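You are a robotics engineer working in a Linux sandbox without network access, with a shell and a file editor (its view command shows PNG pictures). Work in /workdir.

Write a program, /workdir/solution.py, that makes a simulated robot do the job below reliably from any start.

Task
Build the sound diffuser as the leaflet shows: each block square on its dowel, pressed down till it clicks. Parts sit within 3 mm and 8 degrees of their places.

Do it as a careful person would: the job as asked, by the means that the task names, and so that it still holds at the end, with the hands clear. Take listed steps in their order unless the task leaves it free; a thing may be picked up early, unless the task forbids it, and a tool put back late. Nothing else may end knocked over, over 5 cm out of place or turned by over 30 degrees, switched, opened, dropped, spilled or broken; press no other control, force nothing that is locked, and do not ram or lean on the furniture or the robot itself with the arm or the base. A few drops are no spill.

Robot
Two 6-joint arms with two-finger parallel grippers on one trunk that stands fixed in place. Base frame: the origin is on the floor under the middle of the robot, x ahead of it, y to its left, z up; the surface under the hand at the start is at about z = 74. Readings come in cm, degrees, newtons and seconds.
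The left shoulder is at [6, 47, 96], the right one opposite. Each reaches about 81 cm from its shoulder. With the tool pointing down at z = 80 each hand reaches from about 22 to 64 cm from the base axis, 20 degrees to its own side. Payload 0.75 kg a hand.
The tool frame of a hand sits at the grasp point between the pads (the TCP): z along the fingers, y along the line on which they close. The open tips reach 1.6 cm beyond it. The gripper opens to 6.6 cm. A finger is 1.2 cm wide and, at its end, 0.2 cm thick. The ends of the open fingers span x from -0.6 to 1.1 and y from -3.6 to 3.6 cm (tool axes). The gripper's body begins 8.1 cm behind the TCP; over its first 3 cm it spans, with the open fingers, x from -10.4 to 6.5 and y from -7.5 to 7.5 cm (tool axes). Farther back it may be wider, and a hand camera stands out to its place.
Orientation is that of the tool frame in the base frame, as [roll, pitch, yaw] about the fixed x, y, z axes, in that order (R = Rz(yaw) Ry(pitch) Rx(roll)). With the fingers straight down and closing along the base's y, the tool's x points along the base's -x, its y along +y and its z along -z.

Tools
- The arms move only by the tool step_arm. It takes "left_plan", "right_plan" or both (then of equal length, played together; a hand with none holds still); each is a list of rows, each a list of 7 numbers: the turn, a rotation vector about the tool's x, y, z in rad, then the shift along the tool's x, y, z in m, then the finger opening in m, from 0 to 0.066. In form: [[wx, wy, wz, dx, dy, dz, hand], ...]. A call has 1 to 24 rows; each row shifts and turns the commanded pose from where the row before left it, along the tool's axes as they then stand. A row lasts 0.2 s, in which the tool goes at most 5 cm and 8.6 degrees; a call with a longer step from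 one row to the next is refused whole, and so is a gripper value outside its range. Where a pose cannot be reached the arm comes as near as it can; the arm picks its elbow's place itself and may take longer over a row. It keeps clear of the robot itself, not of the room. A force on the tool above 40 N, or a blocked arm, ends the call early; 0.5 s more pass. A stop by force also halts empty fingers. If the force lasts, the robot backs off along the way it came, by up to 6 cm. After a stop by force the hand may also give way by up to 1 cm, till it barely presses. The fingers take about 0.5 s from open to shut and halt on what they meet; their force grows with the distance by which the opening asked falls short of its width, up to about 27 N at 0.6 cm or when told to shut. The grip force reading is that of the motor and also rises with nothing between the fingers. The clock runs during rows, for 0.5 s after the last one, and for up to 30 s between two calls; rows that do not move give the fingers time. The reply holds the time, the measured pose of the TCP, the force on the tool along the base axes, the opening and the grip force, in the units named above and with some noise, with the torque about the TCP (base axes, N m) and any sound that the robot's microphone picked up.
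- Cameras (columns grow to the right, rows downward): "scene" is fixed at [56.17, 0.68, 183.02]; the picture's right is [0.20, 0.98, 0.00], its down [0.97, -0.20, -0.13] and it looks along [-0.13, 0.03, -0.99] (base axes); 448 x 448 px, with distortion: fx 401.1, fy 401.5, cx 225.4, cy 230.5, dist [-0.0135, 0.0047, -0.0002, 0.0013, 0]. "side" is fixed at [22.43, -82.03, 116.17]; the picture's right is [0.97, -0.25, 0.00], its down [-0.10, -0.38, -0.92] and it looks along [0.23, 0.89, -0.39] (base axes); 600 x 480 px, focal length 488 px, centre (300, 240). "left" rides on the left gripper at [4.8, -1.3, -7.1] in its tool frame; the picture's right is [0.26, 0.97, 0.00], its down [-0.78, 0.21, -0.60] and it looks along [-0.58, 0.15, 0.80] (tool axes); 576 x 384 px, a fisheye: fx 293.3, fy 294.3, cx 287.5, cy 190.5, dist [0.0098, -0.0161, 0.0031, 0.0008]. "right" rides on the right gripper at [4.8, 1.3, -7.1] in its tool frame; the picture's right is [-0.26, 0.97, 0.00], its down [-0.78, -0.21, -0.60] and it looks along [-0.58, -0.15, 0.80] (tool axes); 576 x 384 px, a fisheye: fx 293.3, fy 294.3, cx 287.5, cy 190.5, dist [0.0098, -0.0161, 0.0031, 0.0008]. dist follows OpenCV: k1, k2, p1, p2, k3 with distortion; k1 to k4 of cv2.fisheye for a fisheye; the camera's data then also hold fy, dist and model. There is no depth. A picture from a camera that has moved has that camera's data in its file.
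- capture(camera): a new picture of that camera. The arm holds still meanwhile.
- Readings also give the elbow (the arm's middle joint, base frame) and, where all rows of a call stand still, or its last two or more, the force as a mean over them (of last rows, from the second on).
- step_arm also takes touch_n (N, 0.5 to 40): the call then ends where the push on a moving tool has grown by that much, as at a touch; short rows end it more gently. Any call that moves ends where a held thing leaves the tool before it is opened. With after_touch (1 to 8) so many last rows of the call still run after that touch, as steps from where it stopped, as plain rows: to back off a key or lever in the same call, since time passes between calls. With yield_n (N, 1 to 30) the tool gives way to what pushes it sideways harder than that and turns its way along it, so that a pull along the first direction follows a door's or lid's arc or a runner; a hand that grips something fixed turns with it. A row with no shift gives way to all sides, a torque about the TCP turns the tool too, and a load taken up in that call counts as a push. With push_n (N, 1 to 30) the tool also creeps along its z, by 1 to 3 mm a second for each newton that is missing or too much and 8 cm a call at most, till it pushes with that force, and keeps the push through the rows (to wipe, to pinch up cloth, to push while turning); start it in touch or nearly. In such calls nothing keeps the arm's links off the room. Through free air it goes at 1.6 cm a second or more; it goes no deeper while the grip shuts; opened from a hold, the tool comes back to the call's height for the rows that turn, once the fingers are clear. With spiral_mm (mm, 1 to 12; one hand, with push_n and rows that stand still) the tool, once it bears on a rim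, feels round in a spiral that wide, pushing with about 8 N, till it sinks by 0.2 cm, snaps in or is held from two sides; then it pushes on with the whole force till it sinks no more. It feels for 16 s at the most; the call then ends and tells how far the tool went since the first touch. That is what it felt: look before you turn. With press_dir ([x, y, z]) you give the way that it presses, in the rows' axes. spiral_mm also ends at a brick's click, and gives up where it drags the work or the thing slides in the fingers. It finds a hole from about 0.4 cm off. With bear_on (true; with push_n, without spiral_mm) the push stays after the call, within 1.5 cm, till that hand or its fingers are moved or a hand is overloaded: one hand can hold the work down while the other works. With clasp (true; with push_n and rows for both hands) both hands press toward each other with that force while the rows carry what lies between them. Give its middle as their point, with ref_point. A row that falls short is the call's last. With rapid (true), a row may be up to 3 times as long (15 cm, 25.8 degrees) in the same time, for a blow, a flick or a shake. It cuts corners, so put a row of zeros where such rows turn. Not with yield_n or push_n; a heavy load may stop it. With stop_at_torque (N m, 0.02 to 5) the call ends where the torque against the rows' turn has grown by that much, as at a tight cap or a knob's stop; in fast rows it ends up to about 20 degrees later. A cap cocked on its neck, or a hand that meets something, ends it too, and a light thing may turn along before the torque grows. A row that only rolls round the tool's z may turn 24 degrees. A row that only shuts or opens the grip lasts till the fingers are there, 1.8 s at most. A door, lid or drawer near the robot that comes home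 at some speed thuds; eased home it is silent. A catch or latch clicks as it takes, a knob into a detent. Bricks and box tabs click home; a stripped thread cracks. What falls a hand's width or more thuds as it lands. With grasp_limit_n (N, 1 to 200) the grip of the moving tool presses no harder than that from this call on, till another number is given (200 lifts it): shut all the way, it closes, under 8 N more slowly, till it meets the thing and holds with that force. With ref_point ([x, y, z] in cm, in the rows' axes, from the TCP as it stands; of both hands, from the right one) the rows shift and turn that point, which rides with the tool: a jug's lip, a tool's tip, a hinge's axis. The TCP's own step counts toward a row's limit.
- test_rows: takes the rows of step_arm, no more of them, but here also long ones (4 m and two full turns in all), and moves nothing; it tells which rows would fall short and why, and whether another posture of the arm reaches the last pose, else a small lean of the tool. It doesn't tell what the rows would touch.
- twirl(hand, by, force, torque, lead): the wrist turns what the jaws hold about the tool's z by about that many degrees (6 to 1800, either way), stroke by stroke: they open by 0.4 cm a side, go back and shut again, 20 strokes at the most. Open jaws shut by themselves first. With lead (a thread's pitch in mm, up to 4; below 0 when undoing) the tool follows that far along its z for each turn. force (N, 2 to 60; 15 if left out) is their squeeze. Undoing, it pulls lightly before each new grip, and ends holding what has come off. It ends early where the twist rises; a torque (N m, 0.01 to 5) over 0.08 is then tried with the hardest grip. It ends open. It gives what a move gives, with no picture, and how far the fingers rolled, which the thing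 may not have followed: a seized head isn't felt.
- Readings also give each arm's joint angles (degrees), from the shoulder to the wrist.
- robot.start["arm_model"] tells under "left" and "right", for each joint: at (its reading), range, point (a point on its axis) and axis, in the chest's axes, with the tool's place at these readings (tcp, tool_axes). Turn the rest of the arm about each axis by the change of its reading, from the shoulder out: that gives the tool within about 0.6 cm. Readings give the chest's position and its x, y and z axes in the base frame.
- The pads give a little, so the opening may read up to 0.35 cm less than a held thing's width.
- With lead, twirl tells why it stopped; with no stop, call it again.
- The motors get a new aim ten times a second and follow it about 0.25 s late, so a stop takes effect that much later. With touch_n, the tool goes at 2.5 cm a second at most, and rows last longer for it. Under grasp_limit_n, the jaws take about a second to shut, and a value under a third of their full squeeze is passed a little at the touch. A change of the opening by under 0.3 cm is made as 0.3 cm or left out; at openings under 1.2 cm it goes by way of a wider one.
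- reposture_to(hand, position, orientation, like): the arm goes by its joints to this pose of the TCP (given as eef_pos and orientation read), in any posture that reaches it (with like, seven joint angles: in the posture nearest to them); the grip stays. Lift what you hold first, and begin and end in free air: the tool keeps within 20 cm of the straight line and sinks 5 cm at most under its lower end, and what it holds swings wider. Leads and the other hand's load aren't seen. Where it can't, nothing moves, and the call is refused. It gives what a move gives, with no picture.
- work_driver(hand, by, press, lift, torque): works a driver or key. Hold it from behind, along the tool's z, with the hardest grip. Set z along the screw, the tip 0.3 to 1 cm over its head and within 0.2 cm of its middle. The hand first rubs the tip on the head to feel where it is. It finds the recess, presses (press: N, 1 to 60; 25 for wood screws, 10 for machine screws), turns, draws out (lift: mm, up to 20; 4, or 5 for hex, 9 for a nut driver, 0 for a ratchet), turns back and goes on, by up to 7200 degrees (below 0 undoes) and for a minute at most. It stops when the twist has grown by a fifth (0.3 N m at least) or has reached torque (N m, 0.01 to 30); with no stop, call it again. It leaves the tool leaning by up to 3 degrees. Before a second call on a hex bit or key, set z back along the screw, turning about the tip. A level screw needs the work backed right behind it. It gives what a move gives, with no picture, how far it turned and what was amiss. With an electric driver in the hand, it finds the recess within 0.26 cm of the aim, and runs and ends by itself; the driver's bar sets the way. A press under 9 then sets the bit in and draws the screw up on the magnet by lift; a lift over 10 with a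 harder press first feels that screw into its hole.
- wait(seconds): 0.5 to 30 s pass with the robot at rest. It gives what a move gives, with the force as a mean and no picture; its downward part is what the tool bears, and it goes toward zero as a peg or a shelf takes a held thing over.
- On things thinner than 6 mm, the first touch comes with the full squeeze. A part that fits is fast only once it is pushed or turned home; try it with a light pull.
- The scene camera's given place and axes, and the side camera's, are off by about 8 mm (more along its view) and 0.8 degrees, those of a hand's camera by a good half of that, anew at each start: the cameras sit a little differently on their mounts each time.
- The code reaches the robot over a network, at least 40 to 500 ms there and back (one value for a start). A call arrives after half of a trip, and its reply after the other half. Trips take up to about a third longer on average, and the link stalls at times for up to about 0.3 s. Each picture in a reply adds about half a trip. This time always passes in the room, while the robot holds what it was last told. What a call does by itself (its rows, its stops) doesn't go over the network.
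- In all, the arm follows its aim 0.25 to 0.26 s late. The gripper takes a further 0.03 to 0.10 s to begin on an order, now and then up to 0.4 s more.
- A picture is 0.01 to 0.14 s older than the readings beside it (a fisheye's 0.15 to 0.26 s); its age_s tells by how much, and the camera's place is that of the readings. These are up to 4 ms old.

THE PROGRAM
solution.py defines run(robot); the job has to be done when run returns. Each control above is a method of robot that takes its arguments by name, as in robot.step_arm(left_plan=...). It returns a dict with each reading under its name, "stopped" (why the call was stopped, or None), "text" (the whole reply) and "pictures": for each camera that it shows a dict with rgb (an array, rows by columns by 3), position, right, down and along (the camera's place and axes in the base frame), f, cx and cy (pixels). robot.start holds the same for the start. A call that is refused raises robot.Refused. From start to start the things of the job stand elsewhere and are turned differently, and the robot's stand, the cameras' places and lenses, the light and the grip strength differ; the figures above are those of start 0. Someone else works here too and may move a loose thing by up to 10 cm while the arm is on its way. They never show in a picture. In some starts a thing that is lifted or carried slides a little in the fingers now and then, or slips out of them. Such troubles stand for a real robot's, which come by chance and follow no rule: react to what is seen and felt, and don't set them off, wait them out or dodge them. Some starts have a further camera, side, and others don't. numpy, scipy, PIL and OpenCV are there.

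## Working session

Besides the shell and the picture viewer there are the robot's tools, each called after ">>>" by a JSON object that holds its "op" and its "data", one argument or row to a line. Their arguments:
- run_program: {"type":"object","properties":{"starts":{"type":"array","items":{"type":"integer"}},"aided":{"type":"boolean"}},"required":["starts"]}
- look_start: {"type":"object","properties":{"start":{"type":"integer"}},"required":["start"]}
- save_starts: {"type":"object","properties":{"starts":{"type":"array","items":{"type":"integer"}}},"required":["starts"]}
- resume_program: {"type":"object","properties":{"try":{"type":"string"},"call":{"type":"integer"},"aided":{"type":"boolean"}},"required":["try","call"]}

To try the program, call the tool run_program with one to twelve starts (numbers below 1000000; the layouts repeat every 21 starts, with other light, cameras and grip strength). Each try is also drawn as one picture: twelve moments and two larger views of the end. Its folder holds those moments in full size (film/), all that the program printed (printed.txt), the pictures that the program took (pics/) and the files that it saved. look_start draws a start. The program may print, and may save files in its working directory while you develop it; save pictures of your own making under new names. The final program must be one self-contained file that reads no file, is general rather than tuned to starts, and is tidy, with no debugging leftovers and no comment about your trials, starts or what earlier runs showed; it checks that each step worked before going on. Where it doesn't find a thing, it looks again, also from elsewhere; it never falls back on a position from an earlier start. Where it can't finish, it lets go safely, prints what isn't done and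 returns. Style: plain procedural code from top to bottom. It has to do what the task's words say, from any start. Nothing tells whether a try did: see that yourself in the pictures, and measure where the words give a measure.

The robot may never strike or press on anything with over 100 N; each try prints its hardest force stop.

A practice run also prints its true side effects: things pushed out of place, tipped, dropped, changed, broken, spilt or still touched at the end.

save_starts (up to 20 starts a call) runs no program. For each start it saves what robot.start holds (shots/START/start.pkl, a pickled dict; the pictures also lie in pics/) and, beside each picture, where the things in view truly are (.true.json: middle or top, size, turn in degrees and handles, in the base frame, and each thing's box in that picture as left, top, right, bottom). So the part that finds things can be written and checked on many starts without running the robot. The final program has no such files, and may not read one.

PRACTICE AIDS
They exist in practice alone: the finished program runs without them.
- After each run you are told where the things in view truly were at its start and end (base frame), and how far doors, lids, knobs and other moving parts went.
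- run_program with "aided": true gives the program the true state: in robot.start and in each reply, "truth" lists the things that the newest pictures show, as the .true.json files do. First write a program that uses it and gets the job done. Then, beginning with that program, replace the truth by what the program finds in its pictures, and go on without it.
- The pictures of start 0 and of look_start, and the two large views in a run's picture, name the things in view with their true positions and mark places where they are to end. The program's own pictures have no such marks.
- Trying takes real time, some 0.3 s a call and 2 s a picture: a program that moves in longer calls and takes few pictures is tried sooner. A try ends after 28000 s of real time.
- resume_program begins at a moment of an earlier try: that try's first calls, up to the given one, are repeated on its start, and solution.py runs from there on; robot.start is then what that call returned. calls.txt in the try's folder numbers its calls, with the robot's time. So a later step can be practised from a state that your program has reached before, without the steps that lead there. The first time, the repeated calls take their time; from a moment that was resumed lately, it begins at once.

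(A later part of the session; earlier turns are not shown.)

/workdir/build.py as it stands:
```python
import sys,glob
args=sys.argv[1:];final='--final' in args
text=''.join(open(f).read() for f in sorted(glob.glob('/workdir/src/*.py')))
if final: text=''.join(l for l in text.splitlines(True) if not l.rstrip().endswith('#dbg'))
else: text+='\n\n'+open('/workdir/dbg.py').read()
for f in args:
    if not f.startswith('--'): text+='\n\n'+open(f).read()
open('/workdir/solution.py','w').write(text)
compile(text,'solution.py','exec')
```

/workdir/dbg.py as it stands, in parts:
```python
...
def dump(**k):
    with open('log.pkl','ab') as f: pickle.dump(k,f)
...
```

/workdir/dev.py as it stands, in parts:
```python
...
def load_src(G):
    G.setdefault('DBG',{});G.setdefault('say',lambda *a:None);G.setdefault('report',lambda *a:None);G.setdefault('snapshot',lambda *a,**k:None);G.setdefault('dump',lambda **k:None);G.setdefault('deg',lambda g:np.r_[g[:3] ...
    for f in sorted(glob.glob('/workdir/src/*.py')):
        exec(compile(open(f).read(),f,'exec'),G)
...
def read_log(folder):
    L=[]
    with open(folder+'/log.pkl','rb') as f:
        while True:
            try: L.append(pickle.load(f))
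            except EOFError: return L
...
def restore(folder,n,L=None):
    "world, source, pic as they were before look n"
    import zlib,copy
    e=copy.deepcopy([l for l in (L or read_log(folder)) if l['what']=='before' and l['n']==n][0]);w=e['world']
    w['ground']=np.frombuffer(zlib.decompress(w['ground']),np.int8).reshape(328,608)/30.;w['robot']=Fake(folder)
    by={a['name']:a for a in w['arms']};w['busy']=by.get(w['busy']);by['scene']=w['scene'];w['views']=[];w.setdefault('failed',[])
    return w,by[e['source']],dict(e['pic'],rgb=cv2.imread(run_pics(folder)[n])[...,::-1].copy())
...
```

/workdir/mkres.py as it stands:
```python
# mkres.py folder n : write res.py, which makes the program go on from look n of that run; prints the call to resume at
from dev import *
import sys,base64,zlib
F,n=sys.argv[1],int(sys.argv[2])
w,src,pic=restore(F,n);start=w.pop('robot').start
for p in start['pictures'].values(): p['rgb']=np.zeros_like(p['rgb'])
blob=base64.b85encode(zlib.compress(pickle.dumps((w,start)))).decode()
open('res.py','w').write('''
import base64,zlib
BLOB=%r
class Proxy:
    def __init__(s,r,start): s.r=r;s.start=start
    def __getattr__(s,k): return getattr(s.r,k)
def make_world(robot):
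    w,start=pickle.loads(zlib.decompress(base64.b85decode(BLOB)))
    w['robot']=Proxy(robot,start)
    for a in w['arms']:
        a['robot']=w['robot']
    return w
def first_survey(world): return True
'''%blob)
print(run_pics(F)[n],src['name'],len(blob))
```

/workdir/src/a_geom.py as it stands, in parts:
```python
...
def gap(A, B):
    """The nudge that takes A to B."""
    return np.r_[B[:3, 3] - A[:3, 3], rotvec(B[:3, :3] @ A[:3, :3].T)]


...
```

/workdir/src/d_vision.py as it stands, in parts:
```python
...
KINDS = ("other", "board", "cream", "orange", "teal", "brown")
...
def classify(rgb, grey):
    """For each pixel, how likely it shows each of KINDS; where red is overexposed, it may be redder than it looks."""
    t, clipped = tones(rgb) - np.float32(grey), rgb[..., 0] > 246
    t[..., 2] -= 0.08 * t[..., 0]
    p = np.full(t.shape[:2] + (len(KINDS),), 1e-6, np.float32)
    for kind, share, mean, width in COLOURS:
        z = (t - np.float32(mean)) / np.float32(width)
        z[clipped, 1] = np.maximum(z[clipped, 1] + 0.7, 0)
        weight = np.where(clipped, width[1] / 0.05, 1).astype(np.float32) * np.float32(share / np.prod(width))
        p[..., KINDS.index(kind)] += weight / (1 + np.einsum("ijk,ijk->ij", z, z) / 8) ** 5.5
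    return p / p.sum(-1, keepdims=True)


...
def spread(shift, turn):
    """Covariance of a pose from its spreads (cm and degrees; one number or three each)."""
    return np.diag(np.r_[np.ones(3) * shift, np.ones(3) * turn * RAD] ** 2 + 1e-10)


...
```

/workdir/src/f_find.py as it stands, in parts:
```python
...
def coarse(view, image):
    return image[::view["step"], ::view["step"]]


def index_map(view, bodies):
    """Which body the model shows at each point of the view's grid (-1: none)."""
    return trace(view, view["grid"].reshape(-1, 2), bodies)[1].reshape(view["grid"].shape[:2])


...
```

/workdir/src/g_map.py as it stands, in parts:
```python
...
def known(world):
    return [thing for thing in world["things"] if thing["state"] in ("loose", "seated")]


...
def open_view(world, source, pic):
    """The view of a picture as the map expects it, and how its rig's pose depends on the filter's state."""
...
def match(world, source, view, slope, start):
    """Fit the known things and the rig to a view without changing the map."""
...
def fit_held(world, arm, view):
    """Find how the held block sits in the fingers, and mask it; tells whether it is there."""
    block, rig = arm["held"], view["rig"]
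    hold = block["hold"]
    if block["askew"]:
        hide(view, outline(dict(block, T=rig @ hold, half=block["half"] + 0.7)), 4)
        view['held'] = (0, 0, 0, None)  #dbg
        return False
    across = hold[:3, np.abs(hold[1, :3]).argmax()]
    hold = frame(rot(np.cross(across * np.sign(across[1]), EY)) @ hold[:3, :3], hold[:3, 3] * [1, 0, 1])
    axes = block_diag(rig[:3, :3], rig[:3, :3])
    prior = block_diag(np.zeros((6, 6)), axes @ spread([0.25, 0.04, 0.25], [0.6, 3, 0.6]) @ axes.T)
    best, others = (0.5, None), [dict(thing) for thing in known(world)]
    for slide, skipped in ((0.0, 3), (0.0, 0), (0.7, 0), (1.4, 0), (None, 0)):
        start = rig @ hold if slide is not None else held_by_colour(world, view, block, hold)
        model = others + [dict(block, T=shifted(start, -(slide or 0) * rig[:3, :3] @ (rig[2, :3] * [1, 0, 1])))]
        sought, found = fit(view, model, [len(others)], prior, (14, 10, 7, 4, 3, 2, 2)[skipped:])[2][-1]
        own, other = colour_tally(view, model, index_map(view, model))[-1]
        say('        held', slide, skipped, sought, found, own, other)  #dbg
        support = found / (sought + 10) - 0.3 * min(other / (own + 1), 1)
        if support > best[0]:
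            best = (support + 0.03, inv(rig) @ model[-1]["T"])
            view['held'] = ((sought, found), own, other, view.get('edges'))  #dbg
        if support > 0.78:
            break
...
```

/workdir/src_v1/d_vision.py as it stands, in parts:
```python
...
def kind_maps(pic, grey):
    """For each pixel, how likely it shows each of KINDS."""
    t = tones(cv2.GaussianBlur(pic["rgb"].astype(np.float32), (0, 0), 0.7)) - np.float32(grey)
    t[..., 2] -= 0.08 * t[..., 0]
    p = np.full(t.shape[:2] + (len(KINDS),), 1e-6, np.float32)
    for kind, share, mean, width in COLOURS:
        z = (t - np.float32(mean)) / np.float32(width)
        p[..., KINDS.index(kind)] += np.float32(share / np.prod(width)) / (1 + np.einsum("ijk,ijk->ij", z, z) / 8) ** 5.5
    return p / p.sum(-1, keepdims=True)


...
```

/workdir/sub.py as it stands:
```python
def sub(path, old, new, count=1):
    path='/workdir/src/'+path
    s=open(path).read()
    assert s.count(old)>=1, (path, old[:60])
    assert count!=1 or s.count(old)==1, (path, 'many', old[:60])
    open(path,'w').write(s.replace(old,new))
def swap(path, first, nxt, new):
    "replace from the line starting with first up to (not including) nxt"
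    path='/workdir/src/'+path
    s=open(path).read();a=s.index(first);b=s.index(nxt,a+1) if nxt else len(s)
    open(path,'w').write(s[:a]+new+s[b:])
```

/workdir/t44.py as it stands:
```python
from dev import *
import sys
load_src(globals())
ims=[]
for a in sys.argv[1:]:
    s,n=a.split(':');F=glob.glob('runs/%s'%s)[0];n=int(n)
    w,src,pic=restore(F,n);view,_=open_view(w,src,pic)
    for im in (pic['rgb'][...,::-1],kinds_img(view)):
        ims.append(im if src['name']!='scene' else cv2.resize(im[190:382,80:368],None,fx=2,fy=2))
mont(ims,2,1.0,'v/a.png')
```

>>> {"op": "resume_program", "data": {
  "try": "018_start128",
  "call": 404,
  "aided": true
}}

```text
start 128: the program ran to its end; ended at 1634 s after 635 calls; force stops 0; side effects: none; picture: runs/020_start128/film.png
truly, at the start (base frame, cm): diffuser board middle [49.5, 7.0, 74.6], turned -90.0 degrees; cream diffuser block middle [31.3, 5.2, 75.2], turned -10.0 degrees; cream diffuser block middle [30.7, -14.0, 75.2], turned 176.0 degrees; cream diffuser block middle [50.6, -7.4, 75.2], turned 155.0 degrees; cream diffuser block middle [33.7, -2.5, 75.2], turned -3.0 degrees; orange diffuser block middle [37.1, 35.8, 76.0], turned 161.0 degrees; orange diffuser block middle [33.5, 17.8, 76.0], turned 105.0 degrees; orange diffuser block middle [56.0, 41.8, 76.0], turned -21.0 degrees; orange diffuser block middle [58.7, -13.8, 76.0], turned -21.0 degrees; teal diffuser block middle [59.9, 22.7, 76.0], turned 73.0 degrees; teal diffuser block middle [39.4, -19.6, 76.0], turned 18.0 degrees; teal diffuser block middle [44.7, 41.4, 76.0], turned 83.0 degrees; teal diffuser block middle [40.1, -11.3, 76.0], turned -155.0 degrees; brown diffuser block middle [48.1, 25.0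, 76.0], turned -39.0 degrees; brown diffuser block middle [62.8, 34.4, 76.0], turned 172.0 degrees; brown diffuser block middle [59.2, -25.7, 76.0], turned 106.0 degrees
truly, at the end (base frame, cm): diffuser board middle [49.7, 7.3, 74.6], turned -92.0 degrees; cream diffuser block middle [54.9, 9.2, 76.5], turned -91.0 degrees; cream diffuser block middle [42.1, 5.5, 76.5], turned -92.0 degrees; cream diffuser block middle [42.4, 13.9, 76.5], turned 88.0 degrees; cream diffuser block middle [46.2, 1.1, 76.5], turned -92.0 degrees; orange diffuser block middle [50.8, 13.5, 77.7], turned 178.0 degrees; orange diffuser block middle [54.6, 0.8, 77.7], turned 178.0 degrees; orange diffuser block middle [42.0, 1.3, 77.7], turned 88.0 degrees; orange diffuser block middle [46.5, 9.5, 77.7], turned 88.0 degrees; teal diffuser block middle [42.3, 9.7, 79.0], turned -2.0 degrees; teal diffuser block middle [55.0, 13.4, 79.0], turned -91.0 degrees; teal diffuser block middle [50.4, 1.0, 79.0], turned 178.0 degrees; teal diffuser block middle [46.3, 5.3, 79.0], turned 179.0 degrees; brown diffuser block middle [54.7, 5.0, 80.2], turned 177.0 degrees; brown diffuser block middle [50.7, 9.4, 80.2], turned 88.0 degrees; brown diffuser block middle [46.6, 13.7, 80.2], turned 88.0 degrees
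all blocks have clicked home
setbacks 1 clock 1633.7 looks 134 home 15
```

```bash
cd /workdir && grep -B3 -A3 SETBACK runs/020_start128/out.txt | cut -c1-200; python3 mkres.py runs/018_start131 194; python3 build.py res.py
```

```text
      [53] right known 15 right 7 vague [] wrong [] sup 162/176
    hold change [0. 0. 0. 0. 0. 0.] False ((63.0, 35.0), 2902.0, 75.0) width 3.97
    line up 7.5 [-0.34  0.36  0.  ] read [-0.13 -0.28 80.46] seen [-1.02 -0.09 80.94] turn [-0.1  0.1 -0.1] [ 4.8 10.6 -1.2]
SETBACK the held block cannot be made out 1083.3
    station 0 [46.74  4.53 78.95] cost 1.7 seat [1.74  inf  inf  inf]
      travel right [46.18  4.09 91.29] k 2 len 0 risk 0.2 fault 0.00 goal [ 62.33  53.76  42.88 -40.82  67.59  74.84]
        held 0.0 3 84.0 26.0 2555.0 24.0
runs/018_start131/pics/819_scene.png scene 296333
```

>>> {"op": "resume_program", "data": {
  "try": "018_start131",
  "call": 773,
  "aided": true
}}

```text
start 131: the program ran to its end; ended at 1362 s after 303 calls; force stops 0; side effects: none; picture: runs/021_start131/film.png
truly, at the start (base frame, cm): diffuser board middle [49.5, -3.0, 74.6], turned -90.0 degrees; cream diffuser block middle [58.7, 11.6, 75.2], turned -49.0 degrees; cream diffuser block middle [35.9, -20.5, 75.2], turned 179.0 degrees; cream diffuser block middle [30.4, -29.9, 75.2], turned 104.0 degrees; cream diffuser block middle [51.7, 10.8, 75.2], turned -88.0 degrees; orange diffuser block middle [34.3, 12.8, 76.0], turned 141.0 degrees; orange diffuser block middle [42.9, 12.0, 76.0], turned 21.0 degrees; orange diffuser block middle [45.5, 32.5, 76.0], turned 170.0 degrees; orange diffuser block middle [42.6, -28.7, 76.0], turned -64.0 degrees; teal diffuser block middle [56.3, 24.1, 76.0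], turned -93.0 degrees; teal diffuser block middle [55.6, -23.5, 76.0], turned 179.0 degrees; teal diffuser block middle [66.1, 30.2, 76.0], turned 70.0 degrees; teal diffuser block middle [57.4, -17.2, 76.0], turned -8.0 degrees; brown diffuser block middle [32.0, -3.7, 76.0], turned 92.0 degrees; brown diffuser block middle [46.7, 23.1, 76.0], turned 35.0 degrees; brown diffuser block middle [33.3, -11.5, 76.0], turned 173.0 degrees
truly, at the end (base frame, cm): diffuser board middle [48.4, -3.6, 74.6], turned -94.0 degrees; cream diffuser block middle [40.8, -5.2, 76.5], turned -94.0 degrees; cream diffuser block middle [44.7, -9.7, 76.5], turned 176.0 degrees; cream diffuser block middle [53.7, -1.9, 76.5], turned -4.0 degrees; cream diffuser block middle [41.4, 3.2, 76.5], turned -95.0 degrees; orange diffuser block middle [53.1, -10.3, 77.7], turned 177.0 degrees; orange diffuser block middle [40.5, -9.4, 77.7], turned -93.0 degrees; orange diffuser block middle [49.8, 2.6, 77.7], turned 176.0 degrees; orange diffuser block middle [45.3, -1.3, 77.7], turned 85.0 degrees; teal diffuser block middle [54.0, 2.3, 79.0], turned 176.0 degrees; teal diffuser block middle [41.1, -1.0, 79.0], turned 176.0 degrees; teal diffuser block middle [45.0, -5.5, 79.0], turned 176.0 degrees; teal diffuser block middle [48.9, -10.0, 79.0], turned -94.0 degrees; brown diffuser block middle [53.4, -6.1, 80.2], turned -94.0 degrees; brown diffuser block middle [45.6, 2.9, 80.2], turned 86.0 degrees; brown diffuser block middle [49.5, -1.6, 80.2], turned -94.0 degrees
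all blocks have clicked home
setbacks None clock 1361.7 looks 64 home 15
```

```bash
cd /workdir && grep -n -B28 -A32 SETBACK runs/020_start128/out.txt | grep -v "travel" | cut -c1-170 | awk 'NR%1==0' | grep -v "held 0.7\|held 1.4\|held 0.0 0" | head -44; python3 - <<'E'
import cv2,numpy as np
ims=[cv2.resize(cv2.imread('/workdir/runs/020_start128/k%03d.jpg'%n),None,fx=.8,fy=.8) for n in (50,53)]
cv2.imwrite('/workdir/v/a.png',np.hstack(ims))
E
```

```text
198-        held None 0 63.0 28.0 2869.0 73.0
199-      [50] right known 15 right 7 vague [] wrong [] sup 158/174
200-    hold change [0. 0. 0. 0. 0. 0.] False ((63.0, 28.0), 2869.0, 73.0) width 3.97
201-        held 0.0 3 84.0 31.0 2549.0 18.0
205-        held None 0 61.0 25.0 2883.0 77.0
206-      [51] right known 15 right 7 vague [] wrong [] sup 178/190
207-    hold change [0. 0. 0. 0. 0. 0.] False ((61.0, 25.0), 2883.0, 77.0) width 3.97
208-    line up 7.5 [-0.34  0.36  0.  ] read [-4.46  1.72 78.57] seen [-5.39  2.02 78.5 ] turn [ 1.  -0.1 -0.5] [ 5.  11.3 -1.9]
209-        held 0.0 3 84.0 36.0 2572.0 24.0
213-        held None 0 61.0 24.0 2861.0 77.0
214-      [52] right known 15 right 7 vague [] wrong [] sup 166/185
215-    hold change [0. 0. 0. 0. 0. 0.] False ((61.0, 24.0), 2861.0, 77.0) width 3.97
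216-    line up 7.5 [-0.34  0.36  0.  ] read [-2.64 -0.93 78.97] seen [-3.2  -0.84 79.5 ] turn [ 1.  -0.4 -0.1] [-0.2 -0.6 -2.7]
217-        held 0.0 3 83.0 34.0 2558.0 22.0
221-        held None 0 63.0 35.0 2902.0 75.0
222-      [53] right known 15 right 7 vague [] wrong [] sup 162/176
223-    hold change [0. 0. 0. 0. 0. 0.] False ((63.0, 35.0), 2902.0, 75.0) width 3.97
224-    line up 7.5 [-0.34  0.36  0.  ] read [-0.13 -0.28 80.46] seen [-1.02 -0.09 80.94] turn [-0.1  0.1 -0.1] [ 4.8 10.6 -1.2]
225:SETBACK the held block cannot be made out 1083.3
226-    station 0 [46.74  4.53 78.95] cost 1.7 seat [1.74  inf  inf  inf]
228-        held 0.0 3 84.0 26.0 2555.0 24.0
232-        held None 0 63.0 24.0 2843.0 79.0
233-      [54] right known 15 right 6 vague [] wrong [] sup 136/149
234-    hold change [0. 0. 0. 0. 0. 0.] False ((63.0, 24.0), 2843.0, 79.0) width 3.97
235-        held 0.0 3 83.0 31.0 2556.0 22.0
239-        held None 0 63.0 31.0 2890.0 71.0
240-      [55] right known 15 right 7 vague [] wrong [] sup 181/194
241-    hold change [0. 0. 0. 0. 0. 0.] False ((63.0, 31.0), 2890.0, 71.0) width 3.97
242-    line up 7.5 [-0.34  0.36 -0.  ] read [-1.07  0.86 79.16] seen [-2.44  0.45 76.19] turn [ 0.2 -0.3 -0.6] [-0.7  0.1  0.7]
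243-        held 0.0 3 83.0 34.0 2554.0 23.0
247-        held None 0 63.0 30.0 2884.0 73.0
248-      [56] right known 15 right 7 vague [] wrong [] sup 165/177
249-    hold change [0. 0. 0. 0. 0. 0.] False ((63.0, 30.0), 2884.0, 73.0) width 3.95
250-    line up 7.5 [-0.34  0.36 -0.  ] read [-0.61 -0.16 80.48] seen [-1.44  0.07 80.38] turn [-0.1 -0.1 -0.1] [0.3 2.6 1.5]
251-        held 0.0 3 83.0 36.0 2566.0 15.0
255-        held None 0 63.0 32.0 2887.0 80.0
256-      [57] right known 15 right 7 vague [] wrong [] sup 157/169
257-    hold change [ 0.8 -4.3  2.7 -0.3 -1.2  1.3] True ((83.0, 51.0), 2532.0, 7.0) width 3.95
```

View /workdir/v/a.png

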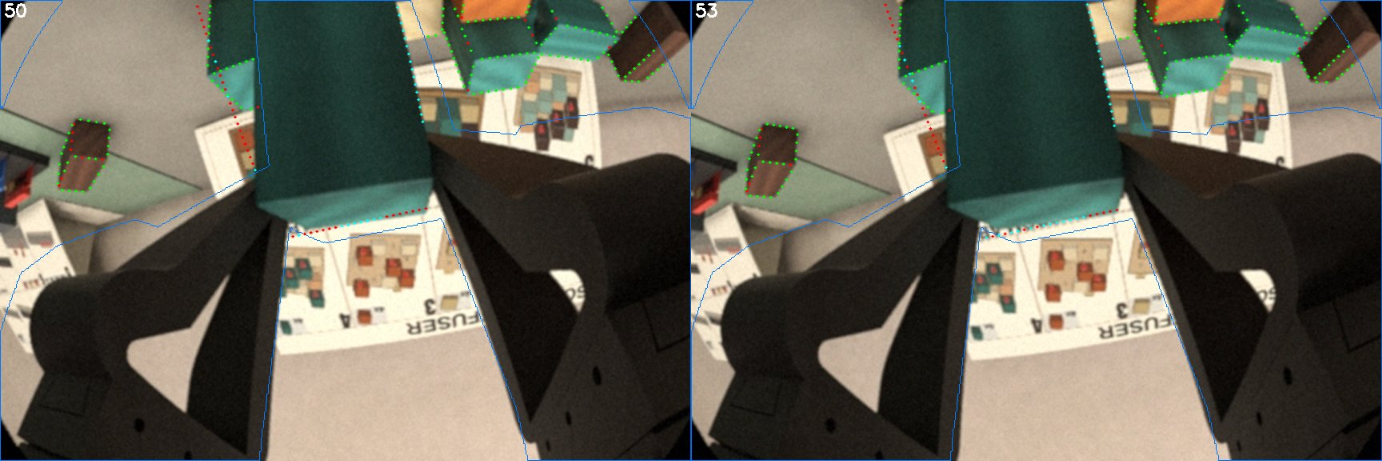

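```bash
cd /workdir && sed -n 180,199p runs/020_start128/out.txt | cut -c1-220; sed -n 258,275p runs/020_start128/out.txt | grep -v "held " | cut -c1-200; python3 - <<'E'
import cv2,numpy as np
ims=[cv2.resize(cv2.imread('/workdir/runs/020_start128/k%03d.jpg'%n),None,fx=.8,fy=.8) for n in (49,57)]
cv2.imwrite('/workdir/v/a.png',np.hstack(ims))
E
```

```text
      travel left [ 26.  50. 105.] k 2 len 66 risk 0.0 fault 0.00 goal [ -9.87 -30.08 120.75   1.74  90.08  -9.04]
      travel right [ 37.02 -13.08  81.2 ] k 2 len 72 risk 3.3 fault 0.00 goal [  56.53   24.41  123.97 -107.13   24.39  -45.47]
      [48] right known 16 right 8 vague [0] wrong [] sup 280/321
    hover miss [ 0.4 -4.8 -3.3 -0.1  0.1 -0.4] moved [ 0.1  0.2  0.   0.  -0.  -0.2]
    grip miss [ 2.  -4.3 -2.2 -0.3  0.1 -0.6] [-2.1 -2.7  2.7]
        held 0.0 3 84.0 24.0 2548.0 65.0
        held 0.0 0 83.0 45.0 2533.0 15.0
        held 0.7 0 83.0 30.0 2494.0 14.0
        held 1.4 0 84.0 20.0 2401.0 14.0
        held None 0 80.0 34.0 2483.0 17.0
      [49] right known 15 right 6 vague [0] wrong [] sup 146/175
    hold change [0. 0. 0. 0. 0. 0.] False ((80.0, 34.0), 2483.0, 17.0) width 3.97
    station 0 [46.69  4.52 78.95] cost 1.8 seat [1.79  inf  inf  inf]
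      travel right [46.14  4.08 91.29] k 2 len 45 risk 0.7 fault 0.00 goal [ 62.52  54.01  42.48 -41.01  68.12  74.93]
        held 0.0 3 84.0 27.0 2568.0 22.0
        held 0.0 0 84.0 40.0 2519.0 10.0
        held 0.7 0 84.0 41.0 2513.0 10.0
        held 1.4 0 74.0 25.0 2184.0 3.0
        held None 0 63.0 28.0 2869.0 73.0
      [50] right known 15 right 7 vague [] wrong [] sup 158/174
    line up 7.5 [-0.34  0.36 -0.  ] read [-0.34 -0.24 81.89] seen [ 0.86 -3.95 79.15] turn [-1.   1.1  0.8] [1.8 2.2 1.3]
    level 7.5 foot [-0.48  0.57 70.73] [-0.3 -0.5 -2.1] True 0
      [58] right known 15 right 11 vague [] wrong [] sup 223/244
    hold change [ 0.3  0.2  0.1 -0.5  0.5  0.3] True ((83.0, 58.0), 2522.0, 10.0) width 3.95
    line up 5.0 [ 0.16 -0.88 -0.  ] read [-0.66  0.43 52.63] seen [-1.19  1.17 51.64] turn [-0.6 -0.5 -0.3] [0.1 0.  0.2]
      [59] right known 15 right 7 vague [] wrong [] sup 186/199
    hold change [ 0.  -0.1 -0.1  0.   0.   0.2] True ((83.0, 65.0), 2529.0, 6.0) width 3.95
    line up 5.0 [ 0.16 -0.88 -0.  ] read [ 2.56  1.86 71.11] seen [ 1.66  1.71 71.04] turn [-0.5  0.6  0.2] [ 1.9  3.8 -0.2]
```

View /workdir/v/a.png

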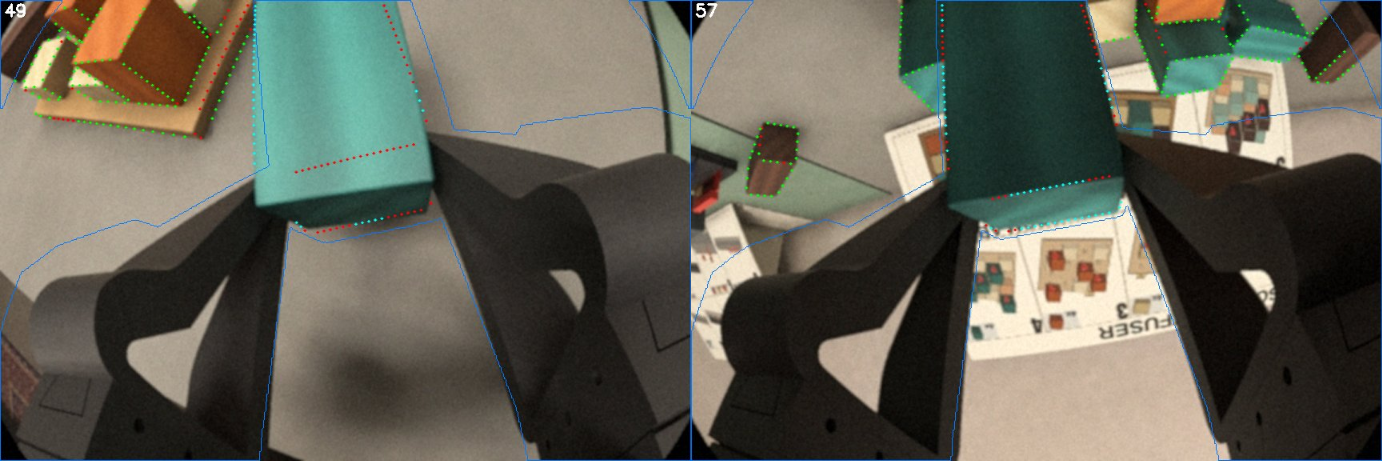

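```bash
cd /workdir && python3 - <<'E'
import re,glob,numpy as np
rows=[]
for f in sorted(glob.glob('runs/01[689]_*/out.txt')+glob.glob('runs/02*/out.txt')):
    n=None
    for l in open(f):
        m=re.match(r'\s+\[(\d+)\]',l)
        if m: n=int(m.group(1))
        m=re.search(r'hold change .* (True|False) \(\(([\d.]+), ([\d.]+)\), ([\d.]+), ([\d.]+)\) width ([\d.]+)',l)
        if m: rows.append((f[5:17],n,m.group(1)=='True',float(m.group(3))/(float(m.group(2))+10),float(m.group(6))))
a=np.array([r[2:] for r in rows],float);print(len(a),'unseen',(a[:,0]==0).sum(),'support<.65',(a[:,1]<.65).sum(),'<.72',(a[:,1]<.72).sum())
for lo,hi in((3,3.88),(3.88,3.92),(3.92,3.95),(3.95,3.98),(3.98,5)):
    k=(a[:,2]>=lo)&(a[:,2]<hi);print(lo,hi,k.sum(),np.percentile(a[k,1],[1,10,50]).round(2))
low=[r for r in rows if r[3]<.62 and r[4]>3];print([(r[0],r[1],round(r[3],2),r[4]) for r in low][:60])
import pickle;pickle.dump(rows,open('held_rows.pkl','wb'))
E
cat rp.py | head -30
```

```text
3528 unseen 12 support<.65 38 <.72 94
3 3.88 91 [0.71 0.78 0.88]
3.88 3.92 2074 [0.71 0.8  0.87]
3.92 3.95 1260 [0.61 0.78 0.85]
3.95 3.98 103 [0.34 0.6  0.85]
# replay looks a..b of a run with the current src on one persistent world: folder a b
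from dev import *
import sys,time
say=print
load_src(globals())
F,a,b=sys.argv[1],int(sys.argv[2]),int(sys.argv[3]);L=read_log(F);W=None;ims=[]
for n in range(a,b+1):
    w,src,pic=restore(F,n,L)
    if W is None: W=w
    else:
        for A,B in zip(W['arms'],w['arms']):
            for k in('q','sense','way','width','opening'): A[k]=B[k]
    src=W['scene'] if src['name']=='scene' else W['arms'][HANDS.index(src['name'])]
    t0=time.time();before={t['number']:t['state'] for t in W['things']};r=digest(W,src,pic)
    tr=[l for l in L if l['what']=='look' and l['n']==n][0]['truth'] or []
    print('[%d]'%n,src['name'],'%.1fs'%(time.time()-t0),'lost',[t['kind'] for t in lost(W)],'wrong',r['wrong'],'vague',r['vague'])
    for t in W['things']:
        if t['state']=='loose' and t['kind']!='board' and(before[t['number']]=='lost' or not t['sure'] or not t['level']):
            c=[x for x in tr if x['name'].startswith(t['kind'])]
            x=min(c,key=lambda x:np.linalg.norm(np.array(x['centre'])-t['T'][:3,3])) if c else {}
            print('    #%d'%t['number'],t['kind'],t['T'][:3,3],t['T'][:3,2],'level',t['level'],'sure',t['sure'],'hole %.1f'%t['hole'],'| truth',x.get('centre'),x.get('tilt'),x.get('yaw'))
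    ims.append(cv2.resize(draw(r['view'],1),(576,384)) if src['name']!='scene' else cv2.copyMakeBorder(draw(r['view'],1)[64:],0,0,0,128,0))
mont(ims[-9:],3,1.0,'v/a.png')Traceback (most recent call last):
  File "<stdin>", line 12, in <module>
    return _quantile_unchecked(
        a, q, axis, out, overwrite_input, method, keepdims, weights)
    return _ureduce(a,
                    func=_quantile_ureduce_func,
    ...<5 lines>...
                    overwrite_input=overwrite_input,
                    method=method)
    r = func(a, **kwargs)
    result = _quantile(arr,
                       quantiles=q,
    ...<2 lines>...
                       out=out,
                       weights=wgt)
    slices_having_nans = np.isnan(arr[-1, ...])
                                  ~~~^^^^^^^^^
IndexError: index -1 is out of bounds for axis 0 with size 0
```

```bash
cd /workdir && python3 - <<'E'
from sub import *
sub('g_map.py','''    axes = block_diag(rig[:3, :3], rig[:3, :3])
    prior = block_diag(np.zeros((6, 6)), axes @ spread([0.25, 0.04, 0.25], [0.6, 3, 0.6]) @ axes.T)
    best, others = (0.5, None), [dict(thing) for thing in known(world)]
    for slide, skipped in ((0.0, 3), (0.0, 0), (0.7, 0), (1.4, 0), (None, 0)):
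''','''    axes = block_diag(rig[:3, :3], rig[:3, :3])
    best, others = (0.5, None), [dict(thing) for thing in known(world)]
    # The guesses: as before, slid down, anywhere (None), and at last not quite flat on the pads.
    for slide, skipped, play in ((0, 3, 1), (0, 0, 1), (0.7, 0, 1), (1.4, 0, 1), (None, 0, 1), (0, 0, 5)):
        prior = axes @ spread([0.25, 0.04 * play, 0.25], [0.6 * play, 3, 0.6 * play]) @ axes.T
        prior = block_diag(np.zeros((6, 6)), prior)
''')
E
cat > t49.py <<'E'
from dev import *
import re
out=[]
say=lambda *a: out.append(a)
load_src(globals())
rows=[]
for f in sorted(glob.glob('runs/01[689]_*/out.txt')+glob.glob('runs/020*/out.txt')):
    for l in open(f):
        m=re.match(r'\s+\[(\d+)\]',l)
        if m: n=int(m.group(1))
        m=re.search(r'hold change .* (True|False) \(\(([\d.]+), ([\d.]+)\), ([\d.]+), ([\d.]+)\) width ([\d.]+)',l)
        if m and float(m.group(3))/(float(m.group(2))+10)<.66 and float(m.group(6))>3: rows.append((f[:-8],n))
last=None
for F,n in rows:
    if F!=last: L=read_log(F);last=F
    w,arm,pic=restore(F,n,L);out.clear()
    if 'span' not in arm['held']: arm['held']['span']=4
    h0=arm['held']['hold'];view,_=open_view(w,arm,pic);ok=fit_held(w,arm,view);H=arm['held']['hold']
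    across = H[:3, np.abs(H[1, :3]).argmax()]
    print(F[5:],n,arm['held']['kind'],ok,' '.join('%d/%d'%(a[4],a[3]) for a in out if 'held' in str(a[0])),'change',deg(gap(h0,H)),'skew',np.degrees(across[[0,2]]*np.sign(across[1])).round(1),'w',arm['width'])
E
python3 t49.py
```

```text
016_start109 164 brown True 55/76 53/76 31/70 26/71 54/76 59/76 change [ 0.3  0.1  0.4 -0.4  0.8 -0.7] skew [1.9 0. ] w 3.92
016_start109 165 brown True 50/75 49/76 30/70 25/71 49/76 52/76 change [ 0.   0.1  0.4 -0.1 -0.6  0.2] skew [0.5 0.1] w 3.92
016_start109 166 brown True 45/76 49/76 31/69 30/74 49/76 43/52 change [-0.3 -0.2 -1.   0.   1.6 -1. ] skew [1.5 0.1] w 3.92
016_start109 167 brown True 53/76 53/76 34/70 27/72 55/76 48/52 change [ 0.  -0.2 -0.6  0.3  1.  -0.5] skew [1.  0.5] w 3.92
016_start109 168 brown True 45/76 48/76 36/68 27/71 46/76 47/76 change [-0.   0.1  0.1 -0.  -0.1  0.1] skew [0.4 0.2] w 3.92
016_start109 169 brown True 48/76 48/76 34/70 30/73 44/76 47/76 change [-0.   0.   0.1 -0.  -0.2  0.1] skew [0.4 0.1] w 3.92
016_start112 93 teal True 37/66 45/64 45/65 29/86 31/65 75/86 change [ 1.2 -3.2  0.8 -0.7 -0.3  3.5] skew [-2.8 -1.5] w 3.94
016_start112 94 teal True 43/65 43/67 45/67 19/66 33/63 82/85 change [-2.4  0.5  0.7 -0.9 -6.   2.1] skew [-3.  -1.1] w 3.94
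016_start112 129 teal True 63/88 63/88 45/84 38/77 38/69 64/71 change [ 0.2  0.1  0.8 -0.4  1.1  0. ] skew [-1.7 -1.1] w 3.93
016_start112 130 teal True 65/89 65/89 42/83 32/76 43/66 66/71 change [ 0.1 -0.   0.1 -0.7  1.7  0.7] skew [-1.7 -0.9] w 3.93
016_start114 13 cream True 65/91 65/91 37/95 12/101 32/67 66/91 change [ 0.5  0.  -0.3 -0.2 -0.4 -0. ] skew [ 0. -0.] w 3.93
016_start115 158 brown True 60/81 62/81 60/81 54/81 59/81 58/58 change [ 0.4 -3.3  0.2 -0.5 -0.4  3.3] skew [-3.  -1.3] w 3.93
016_start115 159 brown True 43/83 43/81 37/79 31/71 39/83 57/59 change [ 0.9  0.4  0.2 -0.7  3.   1.3] skew [-2.7 -1.2] w 3.93
016_start116 182 brown True 57/88 56/87 28/80 28/75 25/84 56/87 change [ 0.4 -0.5 -0.7 -0.1 -0.8 -0.4] skew [ 0.1 -0.1] w 3.92
016_start117 139 teal True 55/81 60/81 32/72 31/73 60/81 72/82 change [ 0.2  0.5  0.  -1.6 -0.7 -0.2] skew [-1.6 -2.9] w 3.94
018_start123 135 teal False 16/98 20/98 41/99 36/94 35/89 27/98 change [0. 0. 0. 0. 0. 0.] skew [-0.1  0.4] w 3.94
018_start127 13 cream True 2/96 11/87 15/88 29/86 47/80 24/92 change [-4.   0.4 14.  -0.5 32.4  0.3] skew [-0.6 -0.3] w 3.93
018_start127 14 cream True 51/81 51/81 16/84 20/86 18/64 73/80 change [ 0.1 -0.2 -0.2 -2.  -1.5  1.7] skew [-2.2 -2.3] w 3.93
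018_start127 15 cream True 55/81 55/81 14/85 19/86 17/68 71/80 change [ 0.1 -0.1  0.  -1.7 -0.3  1.5] skew [-2.2 -2.3] w 3.93
018_start129 99 orange True 0/69 0/69 0/66 12/62 58/89 8/75 change [  3.    0.2  28.4   0.3 -11.6   0.1] skew [-0.4 -0. ] w 3.88
018_start129 186 brown True 36/58 37/58 25/55 29/70 35/58 60/60 change [-2.6  0.7  1.8  0.  -4.3  2.4] skew [-2.9  0.2] w 3.95
018_start132 21 cream True 62/87 63/87 8/87 4/89 18/52 67/86 change [-0.4  0.2  1.3  0.4 -0.4 -0.5] skew [0.6 0.8] w 3.94
018_start133 187 brown True 48/68 51/68 28/63 27/82 22/56 66/94 change [ 0.2 -0.   0.1  0.1  0.6 -0.2] skew [-1.  -0.3] w 3.94
018_start133 188 brown True 48/69 49/68 29/63 30/83 20/55 69/95 change [-1.3  0.3  0.  -0.8 -3.9  1.6] skew [-2.6 -1.2] w 3.94
018_start133 189 brown True 44/67 49/68 28/63 27/83 21/56 70/95 change [-1.6  0.4  0.3 -0.7 -4.8  1.8] skew [-2.6 -1.1] w 3.94
018_start133 194 brown True 51/68 52/68 37/87 30/81 16/91 53/70 change [-0.6 -0.1 -0.8 -0.  -0.7 -0.1] skew [-1.  -0.3] w 3.92
019_start200 27 cream False 37/51 37/51 35/51 18/48 19/45 37/51 change [0. 0. 0. 0. 0. 0.] skew [-0.  -0.2] w 3.9
019_start200 31 cream False 35/52 35/52 36/51 18/48 18/45 35/51 change [0. 0. 0. 0. 0. 0.] skew [-0.  -0.2] w 3.9
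019_start201 21 cream True 66/94 67/94 66/94 5/87 57/91 88/94 change [-0.1 -0.   0.3  0.9 -0.2 -0.4] skew [2.3 2. ] w 3.91
019_start201 178 brown True 47/66 48/66 24/85 25/78 29/84 49/64 change [-0.   0.   0.4 -0.1  0.8 -0.1] skew [0.6 0.1] w 3.91
019_start209 95 teal True 35/63 47/63 43/63 43/63 37/81 62/62 change [ 2.2  3.   0.6  0.7 -0.  -3.4] skew [3.  1.5] w 3.96
019_start209 96 teal True 44/64 44/64 27/75 23/76 37/80 62/62 change [ 1.6 -0.3  0.2  0.5  3.4 -1.5] skew [2.9 0.8] w 3.96
019_start209 98 teal True 48/64 48/64 28/75 23/76 37/80 62/62 change [ 1.9 -0.5 -0.4  0.6  4.4 -1.8] skew [2.8 0.7] w 3.96Traceback (most recent call last):
  File "/workdir/t49.py", line 16, in <module>
    w,arm,pic=restore(F,n,L);out.clear()
              ~~~~~~~^^^^^^^
  File "/workdir/dev.py", line 64, in restore
    w['ground']=np.frombuffer(zlib.decompress(w['ground']),np.int8).reshape(328,608)/30.;w['robot']=Fake(folder)
                                                                                                    ~~~~^^^^^^^^
  File "/workdir/dev.py", line 59, in __init__
    def __init__(s,folder): s.start={'pictures':{c:load_pic(folder+'/pics/000_%s.png'%c) for c in('scene','left','right')}}
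                                                   ~~~~~~~~^^^^^^^^^^^^^^^^^^^^^^^^^^^^^
  File "/workdir/dev.py", line 57, in load_pic
    p=json.load(open(f[:-4]+'.json'));p['rgb']=cv2.imread(f)[...,::-1].copy();return p
                ~~~~^^^^^^^^^^^^^^^^
FileNotFoundError: [Errno 2] No such file or directory: 'runs/020_start128/pics/000_scene.json'
```

```bash
cd /workdir && python3 t44.py 019_start200:27 019_start200:31 2>&1 | tail -4; grep -n "hold change" runs/019_start200/out.txt | sed -n 5,16p | cut -c1-140
```

```text
67:    hold change [-0.9 -0.4 -0.5  0.  -0.2  0.1] True ((83.0, 79.0), 1863.0, 1.0) width 3.93
72:    hold change [-0.1  0.   0.3 -0.  -1.1 -0.2] True ((82.0, 79.0), 1859.0, 7.0) width 3.93
75:    hold change [-0.  -0.   0.1 -0.  -0.1 -0. ] True ((82.0, 77.0), 1858.0, 5.0) width 3.93
90:    hold change [ 0.7 -0.9  0.8  0.2 -0.4  0.3] True ((53.0, 53.0), 1593.0, 0.0) width 3.9
99:    hold change [-0.3 -0.1  0.4  0.1  0.4 -0.1] True ((51.0, 42.0), 1419.0, 160.0) width 3.9
107:    hold change [0. 0. 0. 0. 0. 0.] False ((45.0, 19.0), 1020.0, 315.0) width 3.9
115:    hold change [ 0.   0.   0.  -0.   0.3  0. ] True ((51.0, 42.0), 1262.0, 318.0) width 3.9
120:    hold change [ 0.1  0.  -0.1  0.   0.  -0.1] True ((51.0, 50.0), 1411.0, 172.0) width 3.9
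128:    hold change [-0.  -0.   0.  -0.   0.1 -0. ] True ((51.0, 43.0), 1447.0, 137.0) width 3.9
139:    hold change [0. 0. 0. 0. 0. 0.] False ((45.0, 18.0), 880.0, 253.0) width 3.9
147:    hold change [ 0.1  0.1 -0.1  0.1 -0.2 -0. ] True ((52.0, 42.0), 1279.0, 309.0) width 3.9
159:    hold change [-0.1  0.  -0.   0.1 -0.7 -0. ] True ((53.0, 48.0), 877.0, 713.0) width 3.9
```

View /workdir/v/a.png

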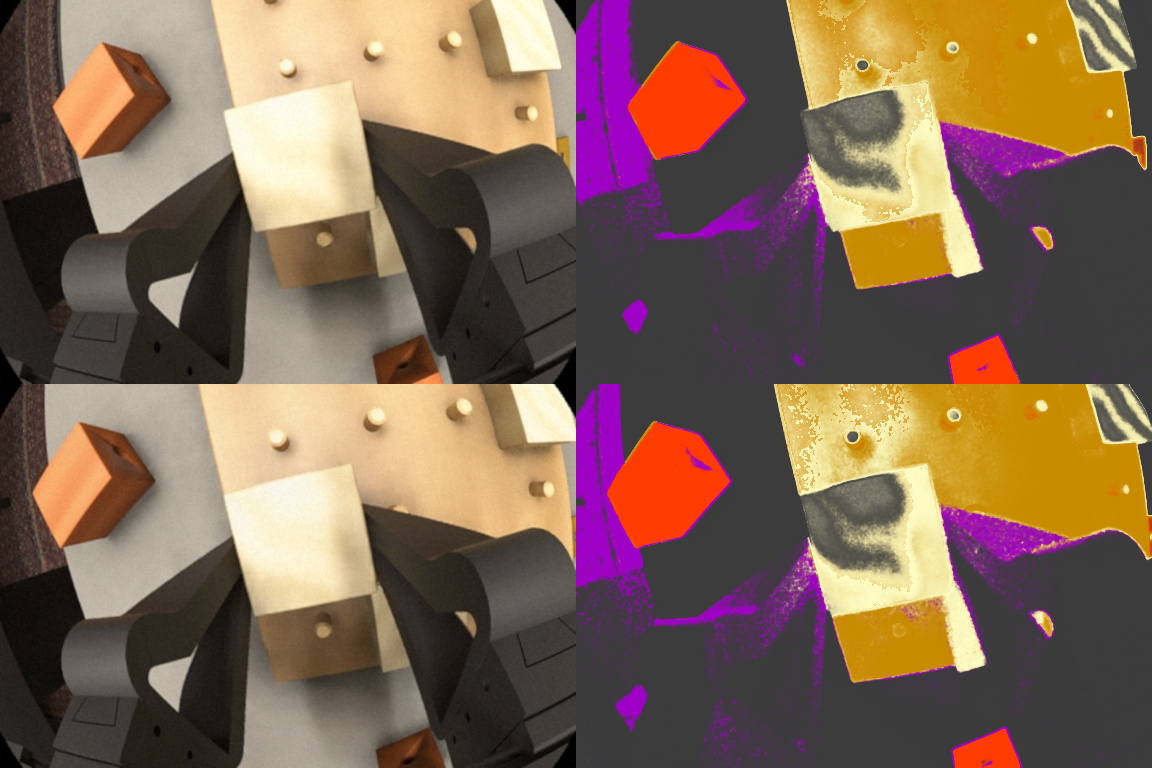

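```bash
cd /workdir && cat > t50.py <<'E'
from dev import *
load_src(globals())
F='runs/019_start200';L=read_log(F)
for n in (27,31,33):
    w,arm,pic=restore(F,n,L);view,_=open_view(w,arm,pic)
    m=[dict(arm['held'],T=view['rig']@arm['held']['hold'])];sh=index_map(view,m)==0
    sh=cv2.erode(np.uint8(sh),np.ones((3,3)))>0
    k=coarse(view,view['kinds']);rgb=coarse(view,pic['rgb']);bad=sh&(k[...,0]>.7)&(coarse(view,view['mask'])==0)
    print(n,bad.sum(),sh.sum(),np.percentile(rgb[bad],[5,50,95],axis=0).tolist() if bad.any() else '',np.exp(arm['grey'][0]))
    print(fit_held(w,arm,view),view['held'][:3])
E
python3 t50.py; python3 - <<'E'
import sys;sys.path.insert(0,'/workdir')
from sub import *
sub('d_vision.py','''    """For each pixel, how likely it shows each of KINDS; where red is overexposed, it may be redder than it looks."""
''','''    """For each pixel, how likely it shows each of KINDS.

    Where red is overexposed, a thing may be redder than it looks; where green is too, white may be cream."""
''')
sub('d_vision.py','''    return p / p.sum(-1, keepdims=True)
''','''    p[..., 2] += 0.8 * p[..., 0] * (clipped & (rgb[..., 1] > 240))
    return p / p.sum(-1, keepdims=True)
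''')
E
python3 t50.py
```

```text
27 414 1648 [[252.0, 246.0, 215.0], [255.0, 249.0, 223.0], [255.0, 252.0, 233.0]] 176.49931
False ((np.float64(51.0), np.float64(37.0)), np.float64(1120.0), np.float64(460.0))
31 456 1654 [[247.75, 241.0, 210.0], [251.0, 245.0, 218.0], [254.0, 248.0, 229.0]] 176.49931
False ((np.float64(51.0), np.float64(35.0)), np.float64(1073.0), np.float64(516.0))
33 629 1660 [[251.0, 251.0, 225.0], [255.0, 255.0, 237.0], [255.0, 255.0, 252.0]] 177.00002
True ((np.float64(53.0), np.float64(48.0)), np.float64(877.0), np.float64(713.0))
27 0 1648  176.49931
True ((np.float64(51.0), np.float64(50.0)), np.float64(1580.0), np.float64(1.0))
31 3 1654 [[246.2, 236.2, 204.4], [248.0, 238.0, 208.0], [248.0, 238.9, 208.9]] 176.49931
True ((np.float64(52.0), np.float64(47.0)), np.float64(1587.0), np.float64(3.0))
33 0 1660  177.00002
True ((np.float64(53.0), np.float64(52.0)), np.float64(1593.0), np.float64(0.0))
```

```bash
cd /workdir && python3 build.py --final && python3 lint.py && python3 build.py && rm -rf src_v6 && cp -r src src_v6
```

```text
2192 lines
```

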